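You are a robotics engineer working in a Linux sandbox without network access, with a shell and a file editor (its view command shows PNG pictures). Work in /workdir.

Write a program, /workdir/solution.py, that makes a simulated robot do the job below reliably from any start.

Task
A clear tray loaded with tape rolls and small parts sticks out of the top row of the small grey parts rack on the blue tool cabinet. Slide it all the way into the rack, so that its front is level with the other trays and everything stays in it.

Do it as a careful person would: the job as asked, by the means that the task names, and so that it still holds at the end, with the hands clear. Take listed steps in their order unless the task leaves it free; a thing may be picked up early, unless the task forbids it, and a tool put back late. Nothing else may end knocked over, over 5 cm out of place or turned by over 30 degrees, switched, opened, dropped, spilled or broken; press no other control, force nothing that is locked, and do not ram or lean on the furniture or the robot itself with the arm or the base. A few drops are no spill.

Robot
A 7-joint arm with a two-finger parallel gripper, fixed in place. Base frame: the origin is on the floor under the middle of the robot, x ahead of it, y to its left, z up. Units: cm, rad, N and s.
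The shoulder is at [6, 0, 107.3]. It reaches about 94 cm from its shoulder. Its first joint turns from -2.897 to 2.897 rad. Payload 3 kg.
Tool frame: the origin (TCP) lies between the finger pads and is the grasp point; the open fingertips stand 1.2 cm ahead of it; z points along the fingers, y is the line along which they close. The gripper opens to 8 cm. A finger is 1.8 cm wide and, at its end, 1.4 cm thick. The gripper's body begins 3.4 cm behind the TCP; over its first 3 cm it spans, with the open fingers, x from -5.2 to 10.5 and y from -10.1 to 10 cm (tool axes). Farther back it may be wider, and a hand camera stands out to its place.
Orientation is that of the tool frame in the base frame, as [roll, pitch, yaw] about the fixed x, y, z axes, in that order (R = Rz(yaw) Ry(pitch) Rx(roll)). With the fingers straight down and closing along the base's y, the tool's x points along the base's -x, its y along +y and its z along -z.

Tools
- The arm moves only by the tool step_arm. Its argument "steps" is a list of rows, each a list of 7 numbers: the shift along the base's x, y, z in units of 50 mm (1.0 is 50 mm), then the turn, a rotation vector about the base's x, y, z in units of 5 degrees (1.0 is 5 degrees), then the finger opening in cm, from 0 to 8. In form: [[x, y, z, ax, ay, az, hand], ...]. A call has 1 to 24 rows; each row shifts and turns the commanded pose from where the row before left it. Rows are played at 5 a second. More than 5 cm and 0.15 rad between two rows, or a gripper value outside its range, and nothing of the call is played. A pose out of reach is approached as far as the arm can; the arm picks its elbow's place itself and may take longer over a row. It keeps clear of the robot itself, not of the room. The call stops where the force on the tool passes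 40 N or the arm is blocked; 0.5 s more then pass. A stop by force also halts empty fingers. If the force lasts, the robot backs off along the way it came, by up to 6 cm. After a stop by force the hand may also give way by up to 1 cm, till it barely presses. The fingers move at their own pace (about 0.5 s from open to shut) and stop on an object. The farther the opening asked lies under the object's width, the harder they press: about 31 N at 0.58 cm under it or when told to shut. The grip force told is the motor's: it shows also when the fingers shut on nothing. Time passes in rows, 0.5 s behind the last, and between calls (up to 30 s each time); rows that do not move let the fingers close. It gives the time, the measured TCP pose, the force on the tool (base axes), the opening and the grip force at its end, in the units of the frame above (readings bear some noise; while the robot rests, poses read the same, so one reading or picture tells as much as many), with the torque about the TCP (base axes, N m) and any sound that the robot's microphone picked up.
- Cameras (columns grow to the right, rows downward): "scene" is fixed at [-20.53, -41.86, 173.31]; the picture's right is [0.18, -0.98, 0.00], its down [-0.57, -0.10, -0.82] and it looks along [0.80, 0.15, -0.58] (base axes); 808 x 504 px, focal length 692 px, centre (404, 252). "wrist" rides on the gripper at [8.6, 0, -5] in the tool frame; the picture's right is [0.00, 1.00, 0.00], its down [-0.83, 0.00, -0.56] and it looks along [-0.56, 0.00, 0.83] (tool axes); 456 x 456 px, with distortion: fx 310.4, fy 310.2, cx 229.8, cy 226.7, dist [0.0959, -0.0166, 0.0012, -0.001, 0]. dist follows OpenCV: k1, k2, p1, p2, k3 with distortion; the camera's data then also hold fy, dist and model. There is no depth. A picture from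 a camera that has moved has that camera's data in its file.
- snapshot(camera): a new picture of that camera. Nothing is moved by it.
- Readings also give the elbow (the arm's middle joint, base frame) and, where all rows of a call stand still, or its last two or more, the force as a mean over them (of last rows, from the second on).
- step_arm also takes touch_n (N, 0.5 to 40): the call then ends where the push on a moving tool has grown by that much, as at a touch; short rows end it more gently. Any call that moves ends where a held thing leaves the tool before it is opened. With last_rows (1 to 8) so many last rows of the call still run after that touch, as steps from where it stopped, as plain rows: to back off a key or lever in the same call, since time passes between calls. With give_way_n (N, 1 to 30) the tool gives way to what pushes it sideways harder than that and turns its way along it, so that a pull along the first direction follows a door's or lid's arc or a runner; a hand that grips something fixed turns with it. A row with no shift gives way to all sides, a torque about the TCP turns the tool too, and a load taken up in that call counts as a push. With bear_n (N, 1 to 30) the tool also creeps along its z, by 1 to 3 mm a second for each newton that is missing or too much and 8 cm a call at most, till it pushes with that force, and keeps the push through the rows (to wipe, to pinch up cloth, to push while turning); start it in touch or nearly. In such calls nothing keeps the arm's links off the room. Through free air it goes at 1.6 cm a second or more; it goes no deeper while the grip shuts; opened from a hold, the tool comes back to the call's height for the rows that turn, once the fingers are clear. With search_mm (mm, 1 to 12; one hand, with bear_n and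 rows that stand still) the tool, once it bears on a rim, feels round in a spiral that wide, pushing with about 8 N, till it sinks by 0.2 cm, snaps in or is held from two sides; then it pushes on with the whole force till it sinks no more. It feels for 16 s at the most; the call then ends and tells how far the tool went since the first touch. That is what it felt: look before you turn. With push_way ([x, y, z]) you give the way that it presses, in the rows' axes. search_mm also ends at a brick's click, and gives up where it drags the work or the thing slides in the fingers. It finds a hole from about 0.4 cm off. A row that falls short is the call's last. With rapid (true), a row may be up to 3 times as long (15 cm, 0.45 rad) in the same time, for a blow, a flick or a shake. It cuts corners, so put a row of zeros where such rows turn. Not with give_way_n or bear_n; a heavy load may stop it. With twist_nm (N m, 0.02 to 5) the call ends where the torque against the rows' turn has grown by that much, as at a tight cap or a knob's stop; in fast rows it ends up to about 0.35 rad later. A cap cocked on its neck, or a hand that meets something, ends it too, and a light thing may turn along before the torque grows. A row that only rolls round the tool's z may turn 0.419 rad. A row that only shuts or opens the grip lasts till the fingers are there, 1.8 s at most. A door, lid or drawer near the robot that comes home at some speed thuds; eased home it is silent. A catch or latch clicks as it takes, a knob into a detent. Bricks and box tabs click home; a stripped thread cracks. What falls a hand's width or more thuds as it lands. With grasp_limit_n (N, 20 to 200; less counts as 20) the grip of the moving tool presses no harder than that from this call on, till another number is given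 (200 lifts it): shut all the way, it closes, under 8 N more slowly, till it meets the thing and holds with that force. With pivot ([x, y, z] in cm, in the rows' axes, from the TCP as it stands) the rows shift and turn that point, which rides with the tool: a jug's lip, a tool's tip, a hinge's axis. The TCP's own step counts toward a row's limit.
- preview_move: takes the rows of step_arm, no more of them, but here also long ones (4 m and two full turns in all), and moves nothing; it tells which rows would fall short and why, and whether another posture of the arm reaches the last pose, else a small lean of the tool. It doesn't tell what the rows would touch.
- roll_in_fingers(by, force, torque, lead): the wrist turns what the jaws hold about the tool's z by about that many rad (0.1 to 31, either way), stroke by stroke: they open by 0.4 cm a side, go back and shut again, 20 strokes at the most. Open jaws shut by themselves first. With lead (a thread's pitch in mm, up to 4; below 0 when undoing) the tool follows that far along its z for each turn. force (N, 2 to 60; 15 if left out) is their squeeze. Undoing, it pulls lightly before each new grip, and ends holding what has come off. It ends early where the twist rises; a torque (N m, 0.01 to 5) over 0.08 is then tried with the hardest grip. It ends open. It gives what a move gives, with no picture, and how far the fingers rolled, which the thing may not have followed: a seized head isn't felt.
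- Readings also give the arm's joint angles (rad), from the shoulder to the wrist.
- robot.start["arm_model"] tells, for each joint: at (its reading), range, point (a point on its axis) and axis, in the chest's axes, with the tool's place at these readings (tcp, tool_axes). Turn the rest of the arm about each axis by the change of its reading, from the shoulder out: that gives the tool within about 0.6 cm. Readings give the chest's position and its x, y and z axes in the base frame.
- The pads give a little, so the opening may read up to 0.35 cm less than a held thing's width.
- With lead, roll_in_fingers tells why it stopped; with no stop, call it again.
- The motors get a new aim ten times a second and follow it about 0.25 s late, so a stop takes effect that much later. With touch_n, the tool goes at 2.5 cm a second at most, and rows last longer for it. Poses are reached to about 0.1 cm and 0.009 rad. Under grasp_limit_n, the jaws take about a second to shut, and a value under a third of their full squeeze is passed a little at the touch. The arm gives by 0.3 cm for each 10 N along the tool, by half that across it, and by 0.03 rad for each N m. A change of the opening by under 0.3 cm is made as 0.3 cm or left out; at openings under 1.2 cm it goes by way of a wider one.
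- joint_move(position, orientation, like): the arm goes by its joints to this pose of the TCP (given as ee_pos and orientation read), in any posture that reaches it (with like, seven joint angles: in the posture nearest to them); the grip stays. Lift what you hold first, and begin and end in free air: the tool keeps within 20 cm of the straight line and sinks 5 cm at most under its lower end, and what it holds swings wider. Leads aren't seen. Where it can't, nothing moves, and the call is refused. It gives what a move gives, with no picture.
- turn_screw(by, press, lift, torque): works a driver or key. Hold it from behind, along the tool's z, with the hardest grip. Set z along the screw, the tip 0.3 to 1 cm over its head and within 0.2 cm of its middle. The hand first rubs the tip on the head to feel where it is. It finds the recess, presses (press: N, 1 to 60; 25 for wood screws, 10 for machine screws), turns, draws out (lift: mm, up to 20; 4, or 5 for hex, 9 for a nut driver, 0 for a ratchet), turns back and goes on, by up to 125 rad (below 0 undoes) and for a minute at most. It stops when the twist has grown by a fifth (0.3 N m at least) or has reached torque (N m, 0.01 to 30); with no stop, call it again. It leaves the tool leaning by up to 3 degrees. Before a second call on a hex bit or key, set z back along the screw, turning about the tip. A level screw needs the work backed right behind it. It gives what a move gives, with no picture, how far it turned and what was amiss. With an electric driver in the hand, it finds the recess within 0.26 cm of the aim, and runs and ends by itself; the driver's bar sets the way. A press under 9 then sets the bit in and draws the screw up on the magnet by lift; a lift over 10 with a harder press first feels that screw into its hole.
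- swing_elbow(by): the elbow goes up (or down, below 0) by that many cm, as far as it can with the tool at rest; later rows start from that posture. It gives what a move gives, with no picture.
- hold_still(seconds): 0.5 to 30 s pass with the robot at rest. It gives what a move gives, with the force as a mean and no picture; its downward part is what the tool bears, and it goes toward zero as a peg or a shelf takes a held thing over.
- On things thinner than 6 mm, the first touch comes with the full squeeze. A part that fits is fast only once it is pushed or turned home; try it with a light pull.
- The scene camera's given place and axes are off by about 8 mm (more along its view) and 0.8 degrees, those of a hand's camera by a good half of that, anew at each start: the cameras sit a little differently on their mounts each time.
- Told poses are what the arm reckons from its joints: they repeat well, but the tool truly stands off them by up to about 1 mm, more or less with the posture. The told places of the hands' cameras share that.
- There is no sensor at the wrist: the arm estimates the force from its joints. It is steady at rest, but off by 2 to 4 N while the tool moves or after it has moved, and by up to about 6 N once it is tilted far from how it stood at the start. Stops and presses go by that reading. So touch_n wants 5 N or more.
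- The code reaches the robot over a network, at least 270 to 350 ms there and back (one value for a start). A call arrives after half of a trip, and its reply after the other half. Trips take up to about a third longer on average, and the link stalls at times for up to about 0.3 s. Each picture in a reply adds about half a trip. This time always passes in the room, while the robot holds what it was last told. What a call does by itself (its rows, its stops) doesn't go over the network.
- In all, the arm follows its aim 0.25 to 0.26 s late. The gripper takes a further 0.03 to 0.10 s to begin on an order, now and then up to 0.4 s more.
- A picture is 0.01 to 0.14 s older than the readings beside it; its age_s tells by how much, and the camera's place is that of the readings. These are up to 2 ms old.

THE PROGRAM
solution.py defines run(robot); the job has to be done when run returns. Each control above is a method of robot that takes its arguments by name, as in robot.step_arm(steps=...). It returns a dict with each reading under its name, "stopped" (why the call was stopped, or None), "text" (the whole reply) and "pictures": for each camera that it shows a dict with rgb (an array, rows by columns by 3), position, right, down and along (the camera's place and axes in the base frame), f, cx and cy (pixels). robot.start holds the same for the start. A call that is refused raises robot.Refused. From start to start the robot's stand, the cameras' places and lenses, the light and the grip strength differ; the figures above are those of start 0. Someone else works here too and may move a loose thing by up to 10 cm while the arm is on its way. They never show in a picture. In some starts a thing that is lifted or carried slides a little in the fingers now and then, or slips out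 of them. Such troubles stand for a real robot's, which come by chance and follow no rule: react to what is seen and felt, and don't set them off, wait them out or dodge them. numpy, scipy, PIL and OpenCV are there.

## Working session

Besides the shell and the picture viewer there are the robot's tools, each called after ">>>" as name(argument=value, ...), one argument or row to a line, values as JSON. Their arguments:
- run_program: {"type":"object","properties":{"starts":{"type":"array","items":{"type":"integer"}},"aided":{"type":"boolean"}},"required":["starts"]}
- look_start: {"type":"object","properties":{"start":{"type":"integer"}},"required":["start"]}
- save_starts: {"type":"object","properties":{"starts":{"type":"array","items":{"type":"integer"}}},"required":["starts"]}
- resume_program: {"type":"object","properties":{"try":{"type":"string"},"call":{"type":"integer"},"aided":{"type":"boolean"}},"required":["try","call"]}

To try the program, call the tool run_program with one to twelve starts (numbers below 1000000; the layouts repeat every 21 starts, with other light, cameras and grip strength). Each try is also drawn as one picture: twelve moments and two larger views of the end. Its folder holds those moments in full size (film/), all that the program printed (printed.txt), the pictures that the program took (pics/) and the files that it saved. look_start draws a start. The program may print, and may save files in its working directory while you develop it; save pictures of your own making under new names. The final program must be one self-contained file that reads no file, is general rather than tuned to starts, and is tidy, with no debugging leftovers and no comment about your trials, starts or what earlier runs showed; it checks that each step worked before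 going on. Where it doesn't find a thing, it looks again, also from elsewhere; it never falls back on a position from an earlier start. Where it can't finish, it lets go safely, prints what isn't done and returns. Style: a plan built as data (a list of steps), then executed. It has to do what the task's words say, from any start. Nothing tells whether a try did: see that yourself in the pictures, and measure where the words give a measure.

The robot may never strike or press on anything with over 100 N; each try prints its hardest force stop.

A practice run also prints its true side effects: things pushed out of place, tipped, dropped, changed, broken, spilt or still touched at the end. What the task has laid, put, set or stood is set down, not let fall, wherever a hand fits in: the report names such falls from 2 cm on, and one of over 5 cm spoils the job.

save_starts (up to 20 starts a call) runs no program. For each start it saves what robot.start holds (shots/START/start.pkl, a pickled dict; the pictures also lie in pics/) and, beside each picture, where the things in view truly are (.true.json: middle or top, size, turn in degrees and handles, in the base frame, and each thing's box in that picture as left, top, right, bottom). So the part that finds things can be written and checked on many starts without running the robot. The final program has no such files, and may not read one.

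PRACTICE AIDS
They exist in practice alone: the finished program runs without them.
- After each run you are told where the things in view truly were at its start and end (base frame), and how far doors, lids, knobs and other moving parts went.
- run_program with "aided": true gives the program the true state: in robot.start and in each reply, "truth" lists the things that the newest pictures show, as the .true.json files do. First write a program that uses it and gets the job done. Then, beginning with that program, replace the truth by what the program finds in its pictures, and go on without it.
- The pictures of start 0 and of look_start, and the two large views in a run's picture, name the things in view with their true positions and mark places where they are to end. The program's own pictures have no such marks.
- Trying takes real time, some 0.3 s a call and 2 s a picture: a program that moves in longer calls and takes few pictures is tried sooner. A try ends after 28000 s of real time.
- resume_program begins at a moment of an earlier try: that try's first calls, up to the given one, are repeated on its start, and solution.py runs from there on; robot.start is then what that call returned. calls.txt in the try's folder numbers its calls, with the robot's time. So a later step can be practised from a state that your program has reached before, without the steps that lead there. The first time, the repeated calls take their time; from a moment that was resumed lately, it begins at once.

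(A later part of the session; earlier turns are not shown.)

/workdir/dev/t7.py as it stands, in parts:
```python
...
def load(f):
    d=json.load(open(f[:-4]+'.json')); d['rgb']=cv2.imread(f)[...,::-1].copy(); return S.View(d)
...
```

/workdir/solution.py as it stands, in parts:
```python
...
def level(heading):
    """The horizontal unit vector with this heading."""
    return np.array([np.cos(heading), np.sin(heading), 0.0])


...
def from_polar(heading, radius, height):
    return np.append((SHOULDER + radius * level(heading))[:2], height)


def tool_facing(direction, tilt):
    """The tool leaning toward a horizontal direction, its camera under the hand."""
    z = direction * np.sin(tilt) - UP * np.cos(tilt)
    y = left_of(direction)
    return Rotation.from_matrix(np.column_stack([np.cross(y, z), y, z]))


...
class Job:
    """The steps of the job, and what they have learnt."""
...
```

```bash
cd /workdir && cat > dev/post.py <<'E'
import pickle, glob, numpy as np
np.set_printoptions(precision=2,suppress=True,linewidth=200)
rows=[]
for f in glob.glob('shots/*/start.pkl'):
    s=int(f.split('/')[1]); d=pickle.load(open(f,'rb'))
    p=np.array(d['ee_pos']); k=[k for k in d if 'joint' in k]
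    rows.append((np.degrees(np.arctan2(p[1],p[0]-6)),s,p,np.array(d['orientation']),np.array(d[k[0]]),np.array(d['elbow'])))
for h,s,p,o,q,e in sorted(rows,key=lambda r:r[0]): print('%5d %2d h%5.0f r%3.0f'%(s,s%21,h,np.hypot(p[0]-6,p[1])),p,o,q,e)
print(d.keys()); print(d['arm_model'])
E
python3 dev/post.py
```

```text
   17 17 h -109 r 43 [ -8.11 -40.19 139.04] [ 3.14  0.   -3.14] [-1.82 -0.26 -0.07  1.51 -0.02  1.89 -1.89] [  5.51   0.3  140.01]
  501 18 h -102 r 48 [ -4.17 -47.27 136.77] [ 3.14 -0.    3.14] [-1.71 -0.12 -0.07  1.43 -0.01  1.83 -1.78] [  4.79  -4.39 139.59]
    8  8 h -101 r 42 [ -2.25 -41.01 141.6 ] [ 3.14  0.   -3.14] [-1.68 -0.23 -0.07  1.41 -0.02  1.97 -1.75] [  5.31  -0.61 139.91]
    9  9 h  -93 r 33 [  4.25 -33.33 143.36] [-3.14  0.   -3.14] [-1.38 -0.45 -0.14  1.54 -0.07  2.04 -1.54] [  3.59   6.   139.3 ]
   12 12 h  -92 r 47 [  4.3  -47.36 134.4 ] [-3.14  0.01 -3.14] [-1.56 -0.18 -0.04  1.57 -0.    1.76 -1.6 ] [  5.71  -2.4  139.88]
    5  5 h  -82 r 40 [ 11.56 -39.39 142.49] [-3.14  0.    3.14] [-1.33 -0.28 -0.07  1.42 -0.02  1.99 -1.41] [  5.21   0.6  139.91]
   18 18 h  -75 r 39 [ 16.02 -37.82 143.74] [ 3.14  0.   -3.14] [-1.26 -0.27 -0.04  1.37 -0.01  2.04 -1.3 ] [  5.6    0.21 140.  ]
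   63  0 h  -71 r 39 [ 18.43 -36.74 142.4 ] [-3.14 -0.    3.14] [-1.12 -0.31 -0.09  1.46 -0.03  1.99 -1.21] [  4.51   1.29 139.9 ]
   11 11 h  -60 r 38 [ 25.01 -32.49 140.21] [3.14 0.   3.14] [-0.9  -0.39 -0.1   1.59 -0.04  1.93 -1.  ] [  2.7    2.89 139.7 ]
  507  3 h  -59 r 40 [ 26.68 -34.79 141.32] [-3.14  0.   -3.14] [-0.89 -0.28 -0.11  1.47 -0.03  1.96 -1.  ] [  4.7    0.21 139.89]
  504  0 h  -58 r 40 [ 27.32 -34.13 143.08] [ 3.14  0.   -3.14] [-0.87 -0.25 -0.11  1.38 -0.03  2.01 -0.99] [  5.4  -0.7 139.9]
  500 17 h  -47 r 41 [ 33.72 -30.05 142.42] [ 3.14  0.   -3.14] [-0.04 -0.31 -0.56  1.39 -0.18  2.01 -0.66] [  2.9   -4.26 139.51]
    6  6 h  -46 r 37 [ 31.24 -26.39 139.59] [ 3.14  0.   -3.14] [-0.4  -0.45 -0.26  1.65 -0.12  1.93 -0.68] [ -0.89   0.62 139.21]
   19 19 h  -44 r 38 [ 33.77 -26.45 140.85] [-3.14  0.   -3.14] [-0.24 -0.39 -0.35  1.55 -0.14  1.96 -0.62] [  0.69  -1.6  139.5 ]
   14 14 h  -41 r 33 [ 30.77 -21.22 143.16] [-3.14  0.    3.14] [-0.38 -0.48 -0.19  1.57 -0.1   2.04 -0.59] [ -1.4    1.3  139.09]
    3  3 h  -40 r 34 [ 32.28 -21.68 134.55] [-3.14  0.   -3.14] [-0.45 -0.58 -0.15  1.91 -0.08  1.81 -0.59] [ -3.99   3.39 138.2 ]
   42  0 h  -38 r 36 [ 34.41 -22.41 144.43] [-3.14  0.    3.14] [-0.34 -0.35 -0.21  1.42 -0.08  2.06 -0.58] [  2.29  -0.6  139.7 ]
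   21  0 h  -35 r 43 [ 41.72 -24.74 137.16] [-3.14  0.    3.14] [-0.3  -0.27 -0.24  1.57 -0.07  1.84 -0.55] [  4.61  -1.59 139.89]
  502 19 h  -30 r 39 [ 39.9  -19.66 139.26] [-3.14 -0.   -3.14] [-0.35 -0.36 -0.12  1.6  -0.05  1.9  -0.48] [  2.4    0.2  139.79]
   16 16 h  -28 r 43 [ 44.17 -20.06 140.1 ] [3.14 0.   3.14] [-0.38 -0.22 -0.08  1.45 -0.02  1.92 -0.47] [  6.68  -1.   139.92]
    0  0 h  -26 r 33 [ 35.54 -14.16 137.26] [ 3.14  0.   -3.14] [-0.23 -0.58 -0.13  1.83 -0.07  1.89 -0.36] [ -4.3    1.31 138.18]
  506  2 h   10 r 33 [ 38.66   5.59 138.56] [-3.14  0.   -3.14] [ 0.   -0.54  0.1   1.77  0.05  1.91  0.1 ] [ -3.3    0.79 138.61]
  503 20 h   33 r 41 [ 40.01  22.19 138.77] [ 3.14  0.   -3.14] [ 0.46 -0.33  0.09  1.58  0.03  1.88  0.55] [  3.6   -0.41 139.9 ]
   25  4 h   39 r 43 [ 39.83  27.03 141.25] [ 3.14  0.   -3.14] [ 0.64 -0.19  0.02  1.38  0.01  1.96  0.67] [  7.49   1.43 139.9 ]
   10 10 h   43 r 36 [ 32.79  24.62 144.67] [-3.14  0.   -3.14] [ 0.62 -0.33  0.08  1.4   0.03  2.07  0.71] [  3.71  -0.78 139.91]
 3018 15 h   44 r 36 [ 32.37  25.23 142.  ] [3.14 0.   3.14] [ 0.6  -0.39  0.1   1.54  0.04  1.99  0.72] [  2.01  -1.69 139.69]
 3004  1 h   49 r 51 [ 40.02  38.59 134.41] [-3.14  0.   -3.14] [ 0.84 -0.05  0.01  1.42  0.    1.77  0.85] [ 10.41   5.   139.3 ]
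 3007  4 h   49 r 41 [ 32.75  30.85 141.98] [-3.14  0.   -3.14] [ 0.74 -0.26  0.09  1.42  0.02  1.98  0.83] [  5.5    0.49 139.99]
   15 15 h   54 r 40 [ 29.6   32.44 136.87] [3.14 0.   3.14] [ 0.83 -0.37  0.08  1.68  0.03  1.83  0.91] [  3.   -2.3 139.7]
   70  7 h   56 r 37 [ 26.68  31.17 144.34] [3.14 0.   3.14] [ 0.88 -0.3   0.07  1.39  0.03  2.05  0.96] [  4.49  -0.9  139.89]
   49  7 h   60 r 35 [ 23.61  30.82 144.65] [-3.14  0.    3.14] [ 0.87 -0.35  0.12  1.42  0.04  2.07  1.  ] [  3.21  -1.91 139.8 ]
 3016 13 h   68 r 42 [ 21.96  38.95 139.84] [ 3.14 -0.    3.14] [ 1.09 -0.26  0.07  1.49  0.02  1.91  1.16] [  5.4    0.1  139.99]
   67  4 h   68 r 45 [ 22.78  41.76 139.64] [3.14 0.   3.14] [ 1.15 -0.17  0.04  1.41  0.01  1.91  1.18] [  6.91   2.59 139.79]
 3013 10 h   72 r 39 [ 18.16  36.79 142.2 ] [3.14 0.   3.14] [ 1.12 -0.32  0.09  1.47  0.03  1.98  1.22] [  4.51  -1.51 139.9 ]
 3058 13 h   74 r 39 [ 16.67  37.45 140.97] [3.14 0.   3.14] [ 1.2  -0.33  0.07  1.52  0.02  1.95  1.27] [  4.59  -2.19 139.92]
  505  1 h   76 r 39 [ 15.4   38.09 139.49] [3.14 0.   3.14] [ 1.18 -0.35  0.11  1.59  0.04  1.91  1.29] [  3.92  -2.69 139.79]
   64  1 h   80 r 44 [ 13.39  43.68 135.51] [-3.14  0.   -3.14] [ 1.34 -0.26  0.05  1.62  0.01  1.78  1.39] [  5.59  -0.2  140.  ]
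 3055 10 h   83 r 37 [ 10.7   36.29 135.18] [-3.14 -0.    3.13] [ 1.26 -0.5   0.12  1.83  0.06  1.8   1.38] [  2.59  -7.21 138.99]
 3025  1 h   84 r 40 [ 10.2   39.79 138.59] [ 3.14  0.   -3.14] [ 1.2  -0.35  0.19  1.61  0.07  1.88  1.4 ] [  3.31  -2.59 139.7 ]
    2  2 h   84 r 40 [ 10.15  39.79 138.28] [ 3.14  0.   -3.14] [ 1.2  -0.36  0.19  1.62  0.07  1.87  1.4 ] [  3.31  -2.72 139.69]
   46  4 h   86 r 37 [  8.82  37.06 143.91] [-3.14  0.    3.14] [ 1.17 -0.33  0.22  1.42  0.08  2.04  1.41] [  3.3   -1.82 139.82]
   43  1 h   86 r 40 [  8.79  40.09 137.68] [ 3.14  0.   -3.14] [ 1.16 -0.37  0.24  1.64  0.09  1.86  1.41] [  2.59  -2.79 139.71]
 3039 15 h   87 r 33 [  7.74  32.67 142.98] [ 3.14  0.   -3.14] [ 1.14 -0.48  0.21  1.58  0.11  2.04  1.38] [  1.18  -6.2  139.01]
   28  7 h   88 r 33 [  7.28  32.8  144.53] [ 3.14  0.   -3.14] [ 1.16 -0.45  0.22  1.49  0.11  2.08  1.41] [  1.81  -5.11 139.32]
 3060 15 h   89 r 33 [  6.43  32.97 141.4 ] [ 3.14  0.   -3.14] [ 1.37 -0.5   0.11  1.65  0.06  1.99  1.49] [  3.51  -7.5  139.  ]
   22  1 h   90 r 38 [  5.92  37.68 136.12] [3.14 0.   3.14] [ 1.5  -0.45  0.05  1.77  0.02  1.82  1.55] [  5.2   -6.29 139.29]
 3028  4 h   96 r 49 [  1.32  48.53 139.26] [ 3.14  0.   -3.14] [ 1.47 -0.06  0.18  1.28  0.01  1.91  1.66] [  5.09   6.4  139.29]
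    1  1 h   96 r 49 [  1.02  48.5  138.81] [ 3.14  0.   -3.14] [ 1.57 -0.07  0.1   1.31  0.01  1.9   1.67] [  5.18   6.2  139.38]
    4  4 h   99 r 52 [ -1.99  50.89 132.12] [-3.14  0.   -3.14] [ 1.41 -0.08  0.3   1.51  0.02  1.71  1.71] [  4.49   5.59 139.4 ]
 3052  7 h  104 r 57 [ -7.44  55.48 135.23] [3.14 0.   3.14] [ 1.76  0.19  0.06  1.09 -0.01  1.87  1.82] [  2.91  13.6  136.81]
   13 13 h  106 r 56 [ -9.43  54.16 135.29] [-3.14  0.   -3.14] [ 1.24  0.2   0.74  1.13 -0.14  1.86  1.93] [  4.7  13.3 137.1]
    7  7 h  107 r 57 [-10.33  54.12 136.69] [-3.14  0.   -3.14] [ 1.25  0.27  0.82  1.02 -0.21  1.93  1.98] [  4.61  14.89 136.31]
 3070  4 h  109 r 35 [ -5.38  33.14 136.95] [ 3.14  0.   -3.14] [-1.49 -1.45 -0.02  1.47 -1.06  3.12 -2.55] [  3.31  30.29 119.19]
 3031  7 h  114 r 49 [-13.95  44.89 136.47] [-3.14  0.    3.14] [ 0.88  0.92  2.2   1.32 -0.94  2.21 -3.64] [ 14.89  21.5  130.2 ]
21013 13 h  119 r 51 [-18.64  44.79 132.11] [-3.14 -0.   -3.14] [ 0.81  0.82  2.05  1.46 -0.79  1.99 -3.65] [ 14.89  19.81 131.7 ]
 3037 13 h  119 r 51 [-18.68  44.81 132.07] [ 3.14  0.   -3.14] [ 0.81  0.82  2.05  1.46 -0.79  1.99 -3.64] [ 14.9  19.8 131.7]
 3046  1 h  120 r 52 [-20.25  45.32 132.11] [3.14 0.   3.14] [ 0.87  0.8   2.01  1.42 -0.79  1.99 -3.64] [ 13.3   20.19 131.9 ]
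 3049  4 h  120 r 51 [-19.85  44.3  132.14] [ 3.14  0.   -3.14] [ 0.88  0.87  2.08  1.45 -0.85  2.04 -3.59] [ 14.2   21.2  130.69]
 3034 10 h  121 r 51 [-20.16  44.21 134.51] [-3.14  0.   -3.14] [ 1.11  1.03  2.22  1.31 -1.08  2.26 -3.5 ] [ 11.09  24.9  127.81]
 3067  1 h  123 r 50 [-21.12  41.82 132.02] [-3.14  0.    3.14] [ 1.04  1.08  2.24  1.48 -1.02  2.2  -3.4 ] [ 13.11  25.22 126.8 ]
 3010  7 h  123 r 58 [-25.96  48.37 132.11] [-3.14  0.   -3.14] [ 1.22  0.83  1.86  1.15 -0.93  2.06 -3.64] [  6.21  23.2  130.31]
21015 15 h  125 r 55 [-25.62  44.49 132.12] [-3.14  0.   -3.14] [ 1.    0.68  1.86  1.34 -0.7   1.93 -3.64] [  9.1   19.4  133.42]
dict_keys(['stopped', 'text', 'time', 'ee_pos', 'orientation', 'ft_force', 'wrist_torque', 'finger_gap', 'grasp_force', 'joint angles', 'elbow', 'chest position', 'chest axes', 'pictures', 'arm_model'])
{'at': [1.09066, -0.26093, 0.06842, 1.49103, 0.02007, 1.91114, 1.16483], 'range': [[-2.86234, 2.86234], [-1.72788, 1.72788], [-2.86234, 2.86234], [0.10472, 3.03687], [-2.86234, 2.86234], [-0.57596, 3.12414], [-3.64774, 2.07694]], 'point': [[6.0, 0.0, 0.0], [6.0, 0.0, 0.0], [2.24, -7.23, 30.53], [5.41, 0.09, 32.65], [18.53, 30.85, 53.24], [18.53, 30.85, 53.24], [22.0, 38.94, 42.54]], 'axis': [[0.0, 0.0, 1.0], [-0.8869, 0.4619, 0.0], [-0.1191, -0.2287, 0.9662], [-0.9154, 0.4022, -0.0177], [0.3738, 0.8655, 0.3335], [-0.9182, 0.3961, 0.0013], [-0.0013, 0.0003, -1.0]], 'slides': [False, False, False, False, False, False, False], 'tcp': [21.99, 38.94, 32.54], 'tool_axes': [[-1.0, 0.0014, 0.0013], [0.0014, 1.0, 0.0003], [-0.0013, 0.0003, -1.0]]}
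```

>>> save_starts(
  starts=[3073,3076,3079,3081,3088,3091,3094,3097,3100,3102,3109,3112,3115,3118,3121,3123,3130,3133,3136,3139],
)

```text
shots/3073: start.pkl, pics/000_scene.true.json, pics/000_wrist.true.json
shots/3076: start.pkl, pics/000_scene.true.json, pics/000_wrist.true.json
shots/3079: start.pkl, pics/000_scene.true.json, pics/000_wrist.true.json
shots/3081: start.pkl, pics/000_scene.true.json, pics/000_wrist.true.json
shots/3088: start.pkl, pics/000_scene.true.json, pics/000_wrist.true.json
shots/3091: start.pkl, pics/000_scene.true.json, pics/000_wrist.true.json
shots/3094: start.pkl, pics/000_scene.true.json, pics/000_wrist.true.json
shots/3097: start.pkl, pics/000_scene.true.json, pics/000_wrist.true.json
shots/3100: start.pkl, pics/000_scene.true.json, pics/000_wrist.true.json
shots/3102: start.pkl, pics/000_scene.true.json, pics/000_wrist.true.json
shots/3109: start.pkl, pics/000_scene.true.json, pics/000_wrist.true.json
shots/3112: start.pkl, pics/000_scene.true.json, pics/000_wrist.true.json
shots/3115: start.pkl, pics/000_scene.true.json, pics/000_wrist.true.json
shots/3118: start.pkl, pics/000_scene.true.json, pics/000_wrist.true.json
shots/3121: start.pkl, pics/000_scene.true.json, pics/000_wrist.true.json
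shots/3123: start.pkl, pics/000_scene.true.json, pics/000_wrist.true.json
shots/3130: start.pkl, pics/000_scene.true.json, pics/000_wrist.true.json
shots/3133: start.pkl, pics/000_scene.true.json, pics/000_wrist.true.json
shots/3136: start.pkl, pics/000_scene.true.json, pics/000_wrist.true.json
shots/3139: start.pkl, pics/000_scene.true.json, pics/000_wrist.true.json
```

>>> save_starts(
  starts=[3142,3144,3151,3154,3157,3160,3163,3165,3172,3175,3178,3181,3184,3186,3193,3196,3199,3202,3205,3207],
)

```text
shots/3142: start.pkl, pics/000_scene.true.json, pics/000_wrist.true.json
shots/3144: start.pkl, pics/000_scene.true.json, pics/000_wrist.true.json
shots/3151: start.pkl, pics/000_scene.true.json, pics/000_wrist.true.json
shots/3154: start.pkl, pics/000_scene.true.json, pics/000_wrist.true.json
shots/3157: start.pkl, pics/000_scene.true.json, pics/000_wrist.true.json
shots/3160: start.pkl, pics/000_scene.true.json, pics/000_wrist.true.json
shots/3163: start.pkl, pics/000_scene.true.json, pics/000_wrist.true.json
shots/3165: start.pkl, pics/000_scene.true.json, pics/000_wrist.true.json
shots/3172: start.pkl, pics/000_scene.true.json, pics/000_wrist.true.json
shots/3175: start.pkl, pics/000_scene.true.json, pics/000_wrist.true.json
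shots/3178: start.pkl, pics/000_scene.true.json, pics/000_wrist.true.json
shots/3181: start.pkl, pics/000_scene.true.json, pics/000_wrist.true.json
shots/3184: start.pkl, pics/000_scene.true.json, pics/000_wrist.true.json
shots/3186: start.pkl, pics/000_scene.true.json, pics/000_wrist.true.json
shots/3193: start.pkl, pics/000_scene.true.json, pics/000_wrist.true.json
shots/3196: start.pkl, pics/000_scene.true.json, pics/000_wrist.true.json
shots/3199: start.pkl, pics/000_scene.true.json, pics/000_wrist.true.json
shots/3202: start.pkl, pics/000_scene.true.json, pics/000_wrist.true.json
shots/3205: start.pkl, pics/000_scene.true.json, pics/000_wrist.true.json
shots/3207: start.pkl, pics/000_scene.true.json, pics/000_wrist.true.json
```

>>> save_starts(
  starts=[3214,3217,3220,3223,3226,3228,3235,3238,3241,3244,3247,3249,3256,3259,3262,3265,3268,3270,3277,3280],
)

```text
shots/3214: start.pkl, pics/000_scene.true.json, pics/000_wrist.true.json
shots/3217: start.pkl, pics/000_scene.true.json, pics/000_wrist.true.json
shots/3220: start.pkl, pics/000_scene.true.json, pics/000_wrist.true.json
shots/3223: start.pkl, pics/000_scene.true.json, pics/000_wrist.true.json
shots/3226: start.pkl, pics/000_scene.true.json, pics/000_wrist.true.json
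shots/3228: start.pkl, pics/000_scene.true.json, pics/000_wrist.true.json
shots/3235: start.pkl, pics/000_scene.true.json, pics/000_wrist.true.json
shots/3238: start.pkl, pics/000_scene.true.json, pics/000_wrist.true.json
shots/3241: start.pkl, pics/000_scene.true.json, pics/000_wrist.true.json
shots/3244: start.pkl, pics/000_scene.true.json, pics/000_wrist.true.json
shots/3247: start.pkl, pics/000_scene.true.json, pics/000_wrist.true.json
shots/3249: start.pkl, pics/000_scene.true.json, pics/000_wrist.true.json
shots/3256: start.pkl, pics/000_scene.true.json, pics/000_wrist.true.json
shots/3259: start.pkl, pics/000_scene.true.json, pics/000_wrist.true.json
shots/3262: start.pkl, pics/000_scene.true.json, pics/000_wrist.true.json
shots/3265: start.pkl, pics/000_scene.true.json, pics/000_wrist.true.json
shots/3268: start.pkl, pics/000_scene.true.json, pics/000_wrist.true.json
shots/3270: start.pkl, pics/000_scene.true.json, pics/000_wrist.true.json
shots/3277: start.pkl, pics/000_scene.true.json, pics/000_wrist.true.json
shots/3280: start.pkl, pics/000_scene.true.json, pics/000_wrist.true.json
```

>>> save_starts(
  starts=[3005,3023,3026,3044,3047,3065,3068,3086,3089,3107,3110,3128,3131,3149,3152,3170,3173,3191,3194,3212],
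)

```text
shots/3005: start.pkl, pics/000_scene.true.json, pics/000_wrist.true.json
shots/3023: start.pkl, pics/000_scene.true.json, pics/000_wrist.true.json
shots/3026: start.pkl, pics/000_scene.true.json, pics/000_wrist.true.json
shots/3044: start.pkl, pics/000_scene.true.json, pics/000_wrist.true.json
shots/3047: start.pkl, pics/000_scene.true.json, pics/000_wrist.true.json
shots/3065: start.pkl, pics/000_scene.true.json, pics/000_wrist.true.json
shots/3068: start.pkl, pics/000_scene.true.json, pics/000_wrist.true.json
shots/3086: start.pkl, pics/000_scene.true.json, pics/000_wrist.true.json
shots/3089: start.pkl, pics/000_scene.true.json, pics/000_wrist.true.json
shots/3107: start.pkl, pics/000_scene.true.json, pics/000_wrist.true.json
shots/3110: start.pkl, pics/000_scene.true.json, pics/000_wrist.true.json
shots/3128: start.pkl, pics/000_scene.true.json, pics/000_wrist.true.json
shots/3131: start.pkl, pics/000_scene.true.json, pics/000_wrist.true.json
shots/3149: start.pkl, pics/000_scene.true.json, pics/000_wrist.true.json
shots/3152: start.pkl, pics/000_scene.true.json, pics/000_wrist.true.json
shots/3170: start.pkl, pics/000_scene.true.json, pics/000_wrist.true.json
shots/3173: start.pkl, pics/000_scene.true.json, pics/000_wrist.true.json
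shots/3191: start.pkl, pics/000_scene.true.json, pics/000_wrist.true.json
shots/3194: start.pkl, pics/000_scene.true.json, pics/000_wrist.true.json
shots/3212: start.pkl, pics/000_scene.true.json, pics/000_wrist.true.json
```

>>> save_starts(
  starts=[3003,3006,3008,3009,3011,3012,3014,3015,3017,3019,3020,3021,3022,3024,3027,3029,3030,3032,3033,3035],
)

```text
shots/3003: start.pkl, pics/000_scene.true.json, pics/000_wrist.true.json
shots/3006: start.pkl, pics/000_scene.true.json, pics/000_wrist.true.json
shots/3008: start.pkl, pics/000_scene.true.json, pics/000_wrist.true.json
shots/3009: start.pkl, pics/000_scene.true.json, pics/000_wrist.true.json
shots/3011: start.pkl, pics/000_scene.true.json, pics/000_wrist.true.json
shots/3012: start.pkl, pics/000_scene.true.json, pics/000_wrist.true.json
shots/3014: start.pkl, pics/000_scene.true.json, pics/000_wrist.true.json
shots/3015: start.pkl, pics/000_scene.true.json, pics/000_wrist.true.json
shots/3017: start.pkl, pics/000_scene.true.json, pics/000_wrist.true.json
shots/3019: start.pkl, pics/000_scene.true.json, pics/000_wrist.true.json
shots/3020: start.pkl, pics/000_scene.true.json, pics/000_wrist.true.json
shots/3021: start.pkl, pics/000_scene.true.json, pics/000_wrist.true.json
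shots/3022: start.pkl, pics/000_scene.true.json, pics/000_wrist.true.json
shots/3024: start.pkl, pics/000_scene.true.json, pics/000_wrist.true.json
shots/3027: start.pkl, pics/000_scene.true.json, pics/000_wrist.true.json
shots/3029: start.pkl, pics/000_scene.true.json, pics/000_wrist.true.json
shots/3030: start.pkl, pics/000_scene.true.json, pics/000_wrist.true.json
shots/3032: start.pkl, pics/000_scene.true.json, pics/000_wrist.true.json
shots/3033: start.pkl, pics/000_scene.true.json, pics/000_wrist.true.json
shots/3035: start.pkl, pics/000_scene.true.json, pics/000_wrist.true.json
```

```bash
cd /workdir && python3 dev/post.py | head -n -2 > dev/post.txt; wc -l dev/post.txt; head -8 dev/post.txt; echo ...; awk '{h=$0; sub(/.* h */,"",h); split(h,a," "); if (a[1]+0>=99) print}' dev/post.txt
```

```text
162 dev/post.txt
   17 17 h -109 r 43 [ -8.11 -40.19 139.04] [ 3.14  0.   -3.14] [-1.82 -0.26 -0.07  1.51 -0.02  1.89 -1.89] [  5.51   0.3  140.01]
 3019 16 h -108 r 41 [ -6.98 -38.8  137.23] [-3.14  0.    3.14] [-1.8  -0.34 -0.07  1.64 -0.02  1.84 -1.87] [  6.09   2.91 139.81]
 3033  9 h -106 r 42 [ -5.37 -40.72 141.47] [-3.14  0.    3.14] [-1.76 -0.22 -0.06  1.4  -0.01  1.96 -1.83] [  5.31  -1.   139.9 ]
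  501 18 h -102 r 48 [ -4.17 -47.27 136.77] [ 3.14 -0.    3.14] [-1.71 -0.12 -0.07  1.43 -0.01  1.83 -1.78] [  4.79  -4.39 139.59]
    8  8 h -101 r 42 [ -2.25 -41.01 141.6 ] [ 3.14  0.   -3.14] [-1.68 -0.23 -0.07  1.41 -0.02  1.97 -1.75] [  5.31  -0.61 139.91]
    9  9 h  -93 r 33 [  4.25 -33.33 143.36] [-3.14  0.   -3.14] [-1.38 -0.45 -0.14  1.54 -0.07  2.04 -1.54] [  3.59   6.   139.3 ]
   12 12 h  -92 r 47 [  4.3  -47.36 134.4 ] [-3.14  0.01 -3.14] [-1.56 -0.18 -0.04  1.57 -0.    1.76 -1.6 ] [  5.71  -2.4  139.88]
 3014 11 h  -84 r 47 [ 10.96 -47.24 136.39] [-3.14  0.   -3.14] [-1.4  -0.15 -0.06  1.48 -0.01  1.82 -1.46] [  6.12  -3.5  139.82]
...
    4  4 h   99 r 52 [ -1.99  50.89 132.12] [-3.14  0.   -3.14] [ 1.41 -0.08  0.3   1.51  0.02  1.71  1.71] [  4.49   5.59 139.4 ]
 3121 13 h   99 r 34 [  0.7   33.53 144.79] [-3.14  0.    3.14] [ 1.92 -0.39 -0.11  1.46 -0.05  2.08  1.78] [  8.41  -4.01 139.61]
 3265 10 h   99 r 49 [ -2.1   48.5  132.02] [-3.14  0.   -3.14] [ 1.9  -0.15 -0.15  1.6  -0.02  1.7   1.76] [  6.08   3.39 139.8 ]
 3163 13 h   99 r 49 [ -2.11  48.47 132.14] [-3.14 -0.    3.14] [ 1.91 -0.16 -0.15  1.6  -0.02  1.7   1.76] [  6.11   3.3  139.81]
 3109  1 h  100 r 49 [ -2.63  48.47 134.78] [ 3.14  0.   -3.14] [ 2.58 -0.16 -0.73  1.48 -0.11  1.78  1.83] [  8.21   5.08 139.49]
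 3186 15 h  101 r 49 [ -3.48  48.39 132.1 ] [ 3.14  0.   -3.14] [ 2.25 -0.17 -0.43  1.59 -0.07  1.7   1.82] [  7.3    3.8  139.72]
 3228 15 h  101 r 49 [ -3.57  48.39 134.48] [ 3.14 -0.   -3.14] [ 2.61 -0.17 -0.74  1.5  -0.12  1.77  1.86] [  8.21   5.11 139.51]
 3115  7 h  103 r 57 [ -6.68  55.57 132.1 ] [-3.14  0.   -3.14] [ 1.88  0.12 -0.1   1.27  0.01  1.75  1.79] [  3.1   11.6  137.71]
 3052  7 h  104 r 57 [ -7.44  55.48 135.23] [3.14 0.   3.14] [ 1.76  0.19  0.06  1.09 -0.01  1.87  1.82] [  2.91  13.6  136.81]
 3259  4 h  104 r 57 [ -7.73  55.44 132.05] [-3.14  0.   -3.14] [ 1.9   0.12 -0.09  1.26  0.01  1.76  1.81] [  2.89  11.71 137.62]
 3160 10 h  104 r 56 [ -7.56  53.86 132.14] [ 3.14  0.   -3.14] [ 0.98  0.1   0.9   1.34 -0.08  1.74  1.87] [  5.2   10.41 138.21]
 3154  4 h  105 r 41 [ -4.92  39.68 137.78] [-3.14  0.   -3.14] [ 0.66  1.05  2.43  1.51 -0.9   2.33 -3.6 ] [ 21.99  19.09 128.41]
   13 13 h  106 r 56 [ -9.43  54.16 135.29] [-3.14  0.   -3.14] [ 1.24  0.2   0.74  1.13 -0.14  1.86  1.93] [  4.7  13.3 137.1]
 3184 13 h  106 r 57 [-10.04  55.04 132.12] [-3.14  0.   -3.14] [ 1.44  0.15  0.47  1.25 -0.07  1.76  1.9 ] [  3.8   12.31 137.49]
 3207 15 h  106 r 41 [ -5.71  39.79 138.89] [-3.14  0.   -3.14] [ 0.69  1.01  2.42  1.45 -0.9   2.34 -3.61] [ 20.71  19.2  129.31]
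 3136  7 h  107 r 35 [ -3.99  33.35 139.1 ] [-3.14 -0.    3.14] [-1.54 -1.38 -0.02  1.39 -1.13  3.12 -2.67] [  4.9   29.5  121.29]
    7  7 h  107 r 57 [-10.33  54.12 136.69] [-3.14  0.   -3.14] [ 1.25  0.27  0.82  1.02 -0.21  1.93  1.98] [  4.61  14.89 136.31]
 3100 13 h  108 r 42 [ -6.77  39.96 135.13] [-3.14  0.   -3.14] [ 0.66  1.09  2.4   1.6  -0.9   2.27 -3.56] [ 22.62  19.9  127.21]
 3070  4 h  109 r 35 [ -5.38  33.14 136.95] [ 3.14  0.   -3.14] [-1.49 -1.45 -0.02  1.47 -1.06  3.12 -2.55] [  3.31  30.29 119.19]
 3130  1 h  109 r 50 [-10.34  47.43 136.79] [-3.14 -0.   -3.14] [ 1.06  1.12  2.39  1.24 -1.26  2.44 -3.64] [ 13.6   25.29 126.5 ]
 3081 15 h  109 r 35 [ -5.46  33.11 137.14] [-3.14  0.   -3.14] [-1.49 -1.45 -0.02  1.46 -1.07  3.12 -2.56] [  3.3   30.18 119.39]
 3238  4 h  111 r 49 [-11.35  45.75 132.08] [ 3.14  0.01 -3.14] [ 0.82  1.09  2.26  1.5  -1.02  2.21 -3.6 ] [ 18.79  23.01 126.6 ]
 3079 13 h  112 r 50 [-12.75  46.84 134.87] [-3.14  0.    3.14] [ 1.01  1.1   2.31  1.32 -1.16  2.34 -3.6 ] [ 14.5   24.99 126.5 ]
 3277  1 h  112 r 52 [-13.44  47.86 132.12] [ 3.14 -0.   -3.14] [ 0.88  1.03  2.18  1.41 -1.02  2.17 -3.64] [ 16.5   23.39 127.49]
 3220  7 h  113 r 51 [-14.07  46.37 132.12] [ 3.14  0.   -3.14] [ 0.81  0.97  2.15  1.46 -0.93  2.11 -3.65] [ 17.21  21.69 128.9 ]
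 3178  7 h  114 r 51 [-14.42  46.32 132.1 ] [ 3.14  0.   -3.14] [ 0.81  0.96  2.14  1.46 -0.92  2.1  -3.64] [ 17.   21.6 129.2]
 3031  7 h  114 r 49 [-13.95  44.89 136.47] [-3.14  0.    3.14] [ 0.88  0.92  2.2   1.32 -0.94  2.21 -3.64] [ 14.89  21.5  130.2 ]
 3280  4 h  114 r 51 [-14.8   46.18 136.08] [-3.14  0.    3.14] [ 0.96  0.95  2.19  1.28 -1.01  2.24 -3.64] [ 13.61  22.69 129.59]
 3097 10 h  115 r 51 [-15.29  46.01 135.61] [3.14 0.   3.14] [ 1.    1.01  2.23  1.29 -1.06  2.27 -3.6 ] [ 13.39  23.8  128.4 ]
 3076 10 h  116 r 51 [-16.04  45.76 137.32] [-3.14  0.    3.14] [ 1.02  0.92  2.17  1.2  -1.02  2.26 -3.64] [ 11.81  22.6  130.19]
 3196  4 h  117 r 51 [-17.34  45.31 132.12] [-3.14  0.   -3.14] [ 0.8   0.86  2.08  1.46 -0.82  2.02 -3.64] [ 15.59  20.3  131.  ]
 3157  7 h  117 r 50 [-17.21  44.68 132.07] [-3.14 -0.    3.14] [ 0.77  0.85  2.09  1.49 -0.8   2.01 -3.64] [ 16.11  19.7  131.31]
 3102 15 h  118 r 51 [-17.67  45.23 132.12] [-3.14 -0.    3.14] [ 0.8   0.85  2.07  1.46 -0.81  2.01 -3.64] [ 15.4   20.21 131.2 ]
21013 13 h  119 r 51 [-18.64  44.79 132.11] [-3.14 -0.   -3.14] [ 0.81  0.82  2.05  1.46 -0.79  1.99 -3.65] [ 14.89  19.81 131.7 ]
 3037 13 h  119 r 51 [-18.68  44.81 132.07] [ 3.14  0.   -3.14] [ 0.81  0.82  2.05  1.46 -0.79  1.99 -3.64] [ 14.9  19.8 131.7]
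 3046  1 h  120 r 52 [-20.25  45.32 132.11] [3.14 0.   3.14] [ 0.87  0.8   2.01  1.42 -0.79  1.99 -3.64] [ 13.3   20.19 131.9 ]
 3049  4 h  120 r 51 [-19.85  44.3  132.14] [ 3.14  0.   -3.14] [ 0.88  0.87  2.08  1.45 -0.85  2.04 -3.59] [ 14.2   21.2  130.69]
 3034 10 h  121 r 51 [-20.16  44.21 134.51] [-3.14  0.   -3.14] [ 1.11  1.03  2.22  1.31 -1.08  2.26 -3.5 ] [ 11.09  24.9  127.81]
 3088  1 h  121 r 59 [-24.12  50.51 132.11] [-3.14  0.    3.14] [ 1.3   0.99  2.04  1.07 -1.19  2.2  -3.64] [  5.49  25.49 127.71]
 3217  4 h  123 r 52 [-22.03  43.26 139.  ] [-3.14  0.   -3.14] [ 1.27  0.91  2.19  1.07 -1.12  2.34 -3.55] [  6.21  23.1  130.39]
 3067  1 h  123 r 50 [-21.12  41.82 132.02] [-3.14  0.    3.14] [ 1.04  1.08  2.24  1.48 -1.02  2.2  -3.4 ] [ 13.11  25.22 126.8 ]
 3010  7 h  123 r 58 [-25.96  48.37 132.11] [-3.14  0.   -3.14] [ 1.22  0.83  1.86  1.15 -0.93  2.06 -3.64] [  6.21  23.2  130.31]
 3244 10 h  124 r 52 [-22.91  42.76 135.19] [3.14 0.   3.14] [ 1.19  1.01  2.21  1.27 -1.09  2.27 -3.45] [  8.92  24.89 128.29]
21015 15 h  125 r 55 [-25.62  44.49 132.12] [-3.14  0.   -3.14] [ 1.    0.68  1.86  1.34 -0.7   1.93 -3.64] [  9.1   19.4  133.42]
```

View /workdir/shots/3070/pics/000_scene.png

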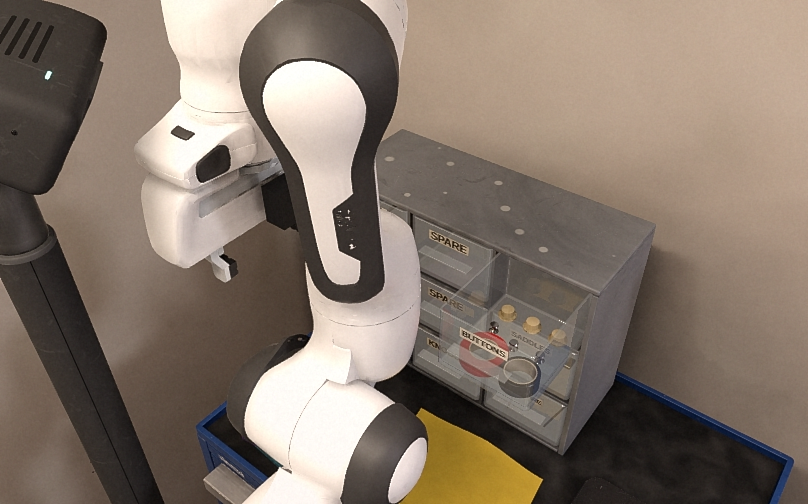

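```bash
cd /workdir && cat > dev/kin.py <<'E'
import sys; sys.path.insert(0,'dev')
import pickle, numpy as np
from scipy.spatial.transform import Rotation as R
np.set_printoptions(precision=2,suppress=True,linewidth=200)
def start(s): return pickle.load(open(f'shots/{s}/start.pkl','rb'))
M=start(3016)['arm_model']; CH=np.array([0,0,107.3])
def fk(q):
    Rm=np.eye(3); t=np.zeros(3); pts=[]
    for a,p,d in zip(M['axis'],M['point'],np.array(q)-M['at']):
        a=np.array(a);p=np.array(p); pts.append(Rm@p+t+CH)
        r=R.from_rotvec(a/np.linalg.norm(a)*d).as_matrix()
        t=t+Rm@(p-r@p); Rm=Rm@r
    return np.array(pts),Rm@M['tcp']+t+CH,Rm@np.array(M['tool_axes']).T
def hand(tcp,ax):
    c=[(x,y,z) for x in(-5.2,10.5) for y in(-10,10) for z in(-3.4,-6.4)]+[(0,5,1.2),(0,-5,1.2)]
    return tcp+np.array(c)@ax.T
if __name__=='__main__':
    for s in (21013,3070,3100,3088,7):
        d=start(s); q0=np.array(d['joint angles']); P,t,ax=fk(q0); print(s,'fk',t,d['ee_pos'],P[3],d['elbow'])
        q1=np.array([1.48,-0.35,0,1.45,0,2.04,0])
        for u in np.linspace(0,1,11):
            P,t,ax=fk(q0+u*(q1-q0)); H=hand(t,ax); print('  %.1f'%u,'elbow',P[3],'wrist',P[4],'tcp',t,'z',ax[:,2],'hand low %.1f maxy %.1f'%(H[:,2].min(),H[:,1].max()))
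E
python3 dev/kin.py
cp dev/good.py solution.py; cat >> solution.py <<'E'


def run(robot):
    job = Job(robot); arm = job.arm
    h = job.lookouts[0].heading
    print('q0', np.round(robot.start['joint angles'], 2), 'h', h)
    rot = tool_facing(level(h), 0.0)
    try:
        r = robot.joint_move(position=list(map(float, from_polar(h, 36, 144))), orientation=list(map(float, rot.as_euler('xyz'))), like=[h, -0.35, 0, 1.45, 0, 2.04, 0])
        print(r['stopped'], r['text'][:900])
    except robot.Refused as e:
        print('REFUSED', e)
E
```

```text
21013 fk [-18.66  44.78 132.09] [-18.64, 44.79, 132.11] [ 14.88  19.77 131.72] [14.89, 19.81, 131.7]
  0.0 elbow [ 14.88  19.77 131.72] wrist [-10.92  40.58 152.78] tcp [-18.66  44.78 132.09] z [-0. -0. -1.] hand low 130.9 maxy 54.8
  0.1 elbow [ 11.9   19.37 132.92] wrist [-15.46  42.53 148.96] tcp [-19.83  45.49 127.1 ] z [ 0.14 -0.08 -0.99] hand low 125.8 maxy 59.3
  0.2 elbow [  9.33  18.51 134.  ] wrist [-17.97  44.13 145.84] tcp [-19.29  46.21 123.48] z [ 0.26 -0.14 -0.95] hand low 121.8 maxy 61.5
  0.3 elbow [  7.2   17.22 135.02] wrist [-18.66  45.4  143.93] tcp [-17.46  46.92 121.52] z [ 0.34 -0.2  -0.92] hand low 118.9 maxy 60.7
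  0.4 elbow [  5.53  15.5  136.04] wrist [-17.78  46.19 143.55] tcp [-14.72  47.49 121.31] z [ 0.38 -0.24 -0.89] hand low 118.1 maxy 61.1
  0.5 elbow [  4.34  13.36 137.05] wrist [-15.64  46.27 144.82] tcp [-11.42  47.69 122.77] z [ 0.39 -0.27 -0.88] hand low 119.4 maxy 63.4
  0.6 elbow [  3.62  10.8  138.02] wrist [-12.46  45.33 147.61] tcp [ -7.76  47.28 125.69] z [ 0.36 -0.27 -0.89] hand low 122.8 maxy 61.5
  0.7 elbow [  3.38   7.83 138.89] wrist [ -8.41  43.08 151.56] tcp [ -3.88  46.04 129.73] z [ 0.3  -0.25 -0.92] hand low 127.7 maxy 58.1
  0.8 elbow [  3.65   4.48 139.56] wrist [ -3.57  39.33 156.16] tcp [  0.2   43.78 134.43] z [ 0.22 -0.2  -0.95] hand low 133.3 maxy 55.8
  0.9 elbow [  4.43   0.82 139.91] wrist [  2.06  34.02 160.74] tcp [  4.56  40.45 139.33] z [ 0.12 -0.11 -0.99] hand low 137.8 maxy 49.7
  1.0 elbow [  5.72  -3.07 139.81] wrist [  8.48  27.28 164.59] tcp [  9.28  36.09 143.9 ] z [ 0.  0. -1.] hand low 142.7 maxy 42.2
3070 fk [ -5.44  33.11 136.95] [-5.38, 33.14, 136.95] [  3.28  30.3  119.18] [3.31, 30.29, 119.19]
  0.0 elbow [  3.28  30.3  119.18] wrist [  1.85  38.   157.66] tcp [ -5.44  33.11 136.95] z [ 0.  0. -1.] hand low 135.7 maxy 43.1
  0.1 elbow [ -4.89  26.8  122.46] wrist [ -6.87  29.85 161.56] tcp [-13.64  22.64 141.36] z [-0.1   0.01 -1.  ] hand low 140.0 maxy 33.3
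  0.2 elbow [-11.07  21.02 125.55] wrist [-11.13  20.08 164.81] tcp [-15.94  10.43 145.08] z [-0.17 -0.05 -0.98] hand low 143.9 maxy 21.8
  0.3 elbow [-14.66  13.9  128.43] wrist [-10.87  10.66 167.38] tcp [-12.34  -0.59 147.96] z [-0.19 -0.14 -0.97] hand low 146.6 maxy 11.4
  0.4 elbow [-15.45   6.53 131.04] wrist [ -6.84   3.38 169.23] tcp [ -4.15  -7.85 149.92] z [-0.14 -0.22 -0.97] hand low 148.3 maxy 4.4
  0.5 elbow [-13.67  -0.02 133.37] wrist [ -0.42  -0.45 170.33] tcp [  6.27  -9.71 150.95] z [-0.06 -0.26 -0.96] hand low 149.1 maxy 2.3
  0.6 elbow [ -9.95  -4.89 135.38] wrist [  6.6   -0.22 170.69] tcp [ 16.1   -5.77 151.07] z [ 0.03 -0.25 -0.97] hand low 149.1 maxy 5.4
  0.7 elbow [ -5.18  -7.54 137.04] wrist [ 12.34   3.9  170.28] tcp [ 22.68   3.04 150.32] z [ 0.1  -0.19 -0.98] hand low 148.3 maxy 13.1
  0.8 elbow [ -0.37  -7.87 138.35] wrist [ 15.17  10.95 169.12] tcp [ 24.09  14.71 148.81] z [ 0.12 -0.11 -0.99] hand low 146.9 maxy 23.3
  0.9 elbow [  3.51  -6.15 139.27] wrist [ 14.01  19.37 167.21] tcp [ 19.5   26.62 146.64] z [ 0.08 -0.03 -1.  ] hand low 145.0 maxy 33.8
  1.0 elbow [  5.72  -3.07 139.81] wrist [  8.48  27.28 164.59] tcp [  9.28  36.09 143.9 ] z [ 0.  0. -1.] hand low 142.7 maxy 42.2
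3100 fk [ -6.74  39.94 135.13] [-6.77, 39.96, 135.13] [ 22.58  19.85 127.23] [22.62, 19.9, 127.21]
  0.0 elbow [ 22.58  19.85 127.23] wrist [  1.32  36.38 155.82] tcp [ -6.74  39.94 135.13] z [-0. -0. -1.] hand low 133.9 maxy 49.9
  0.1 elbow [ 18.36  20.57 129.44] wrist [ -7.78  40.05 151.35] tcp [-12.01  40.95 129.28] z [ 0.18 -0.12 -0.98] hand low 127.8 maxy 54.6
  0.2 elbow [ 14.48  20.52 131.25] wrist [-14.06  42.78 146.48] tcp [-14.68  41.71 124.03] z [ 0.32 -0.23 -0.92] hand low 122.5 maxy 57.2
  0.3 elbow [ 11.09  19.74 132.81] wrist [-17.47  44.94 142.4 ] tcp [-15.13  42.56 120.15] z [ 0.42 -0.31 -0.85] hand low 115.6 maxy 57.5
  0.4 elbow [  8.28  18.29 134.26] wrist [-18.28  46.63 140.04] tcp [-13.86  43.57 118.19] z [ 0.47 -0.38 -0.8 ] hand low 112.6 maxy 56.2
  0.5 elbow [  6.11  16.2  135.66] wrist [-16.99  47.65 140.01] tcp [-11.42  44.57 118.43] z [ 0.47 -0.42 -0.78] hand low 114.4 maxy 60.2
  0.6 elbow [  4.6   13.46 137.02] wrist [-14.11  47.56 142.45] tcp [ -8.25  45.21 120.86] z [ 0.43 -0.43 -0.8 ] hand low 116.8 maxy 60.3
  0.7 elbow [  3.78  10.1  138.27] wrist [-10.01  45.82 147.04] tcp [ -4.6   45.04 125.22] z [ 0.36 -0.4  -0.85] hand low 122.6 maxy 57.2
  0.8 elbow [  3.67   6.16 139.28] wrist [ -4.88  41.94 153.02] tcp [ -0.55  43.65 131.01] z [ 0.26 -0.31 -0.91] hand low 129.5 maxy 56.2
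  0.9 elbow [  4.31   1.71 139.87] wrist [  1.25  35.71 159.28] tcp [  4.01  40.7  137.52] z [ 0.14 -0.18 -0.97] hand low 136.0 maxy 50.3
  1.0 elbow [  5.72  -3.07 139.81] wrist [  8.48  27.28 164.59] tcp [  9.28  36.09 143.9 ] z [ 0.  0. -1.] hand low 142.7 maxy 42.2
3088 fk [-24.1   50.54 132.1 ] [-24.12, 50.51, 132.11] [  5.51  25.53 127.65] [5.49, 25.49, 127.71]
  0.0 elbow [  5.51  25.53 127.65] wrist [-16.36  46.31 152.79] tcp [-24.1   50.54 132.1 ] z [-0. -0. -1.] hand low 130.9 maxy 60.6
  0.1 elbow [  3.98  23.81 129.56] wrist [-21.43  44.18 151.5 ] tcp [-25.82  48.74 129.92] z [ 0.15  0.01 -0.99] hand low 128.4 maxy 61.9
  0.2 elbow [  2.83  21.94 131.28] wrist [-24.6   43.02 149.87] tcp [-25.78  47.83 127.93] z [ 0.29  0.01 -0.96] hand low 125.7 maxy 62.3
  0.3 elbow [  2.07  19.91 132.88] wrist [-25.82  42.7  148.54] tcp [-24.18  47.57 126.65] z [ 0.39 -0.02 -0.92] hand low 123.7 maxy 60.9
  0.4 elbow [  1.68  17.66 134.43] wrist [-25.13  42.91 148.06] tcp [-21.25  47.65 126.42] z [ 0.46 -0.06 -0.89] hand low 123.1 maxy 59.8
  0.5 elbow [  1.65  15.14 135.91] wrist [-22.66  43.17 148.77] tcp [-17.31  47.66 127.39] z [ 0.48 -0.11 -0.87] hand low 124.1 maxy 62.6
  0.6 elbow [  1.95  12.27 137.29] wrist [-18.61  42.9  150.75] tcp [-12.63  47.22 129.51] z [ 0.46 -0.15 -0.88] hand low 126.9 maxy 61.5
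  0.7 elbow [  2.54   9.02 138.49] wrist [-13.22  41.55 153.85] tcp [ -7.47  46.02 132.56] z [ 0.4  -0.17 -0.9 ] hand low 130.9 maxy 57.4
  0.8 elbow [  3.39   5.36 139.41] wrist [ -6.73  38.65 157.62] tcp [ -2.02  43.82 136.24] z [ 0.29 -0.16 -0.94] hand low 134.9 maxy 55.8
  0.9 elbow [  4.47   1.31 139.89] wrist [  0.59  33.91 161.45] tcp [  3.59  40.51 140.15] z [ 0.16 -0.1  -0.98] hand low 138.5 maxy 49.9
  1.0 elbow [  5.72  -3.07 139.81] wrist [  8.48  27.28 164.59] tcp [  9.28  36.09 143.9 ] z [ 0.  0. -1.] hand low 142.7 maxy 42.2
7 fk [-10.33  54.09 136.7 ] [-10.33, 54.12, 136.69] [  4.63  14.92 136.32] [4.61, 14.89, 136.31]
  0.0 elbow [  4.63  14.92 136.32] wrist [ -6.86  46.   157.39] tcp [-10.33  54.09 136.7 ] z [-0.  0. -1.] hand low 135.5 maxy 64.1
  0.1 elbow [  4.35  13.46 137.01] wrist [ -6.76  44.79 157.91] tcp [ -9.02  52.95 137.07] z [ 0.04 -0.   -1.  ] hand low 135.8 maxy 63.7
  0.2 elbow [  4.15  11.91 137.65] wrist [ -6.3   43.48 158.53] tcp [ -7.49  51.69 137.63] z [ 0.07 -0.01 -1.  ] hand low 136.3 maxy 62.8
  0.3 elbow [  4.03  10.27 138.23] wrist [ -5.48  42.05 159.25] tcp [ -5.76  50.3  138.33] z [ 0.1  -0.01 -1.  ] hand low 136.9 maxy 61.6
  0.4 elbow [  4.     8.56 138.75] wrist [ -4.33  40.48 160.05] tcp [ -3.87  48.75 139.14] z [ 0.11 -0.02 -0.99] hand low 137.6 maxy 60.0
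  0.5 elbow [  4.06   6.76 139.19] wrist [ -2.87  38.74 160.91] tcp [ -1.86  47.04 140.03] z [ 0.12 -0.02 -0.99] hand low 138.4 maxy 58.0
  0.6 elbow [  4.21   4.9  139.54] wrist [ -1.12  36.82 161.79] tcp [  0.26  45.16 140.94] z [ 0.11 -0.02 -0.99] hand low 139.3 maxy 55.6
  0.7 elbow [  4.45   2.98 139.78] wrist [  0.92  34.71 162.65] tcp [  2.46  43.12 141.84] z [ 0.1  -0.02 -1.  ] hand low 140.2 maxy 52.8
  0.8 elbow [  4.78   1.   139.92] wrist [  3.21  32.41 163.43] tcp [  4.71  40.91 142.66] z [ 0.07 -0.02 -1.  ] hand low 141.1 maxy 49.6
  0.9 elbow [  5.2   -1.02 139.93] wrist [  5.74  29.93 164.1 ] tcp [  6.99  38.56 143.36] z [ 0.04 -0.01 -1.  ] hand low 142.0 maxy 46.1
  1.0 elbow [  5.72  -3.07 139.81] wrist [  8.48  27.28 164.59] tcp [  9.28  36.09 143.9 ] z [ 0.  0. -1.] hand low 142.7 maxy 42.2
```

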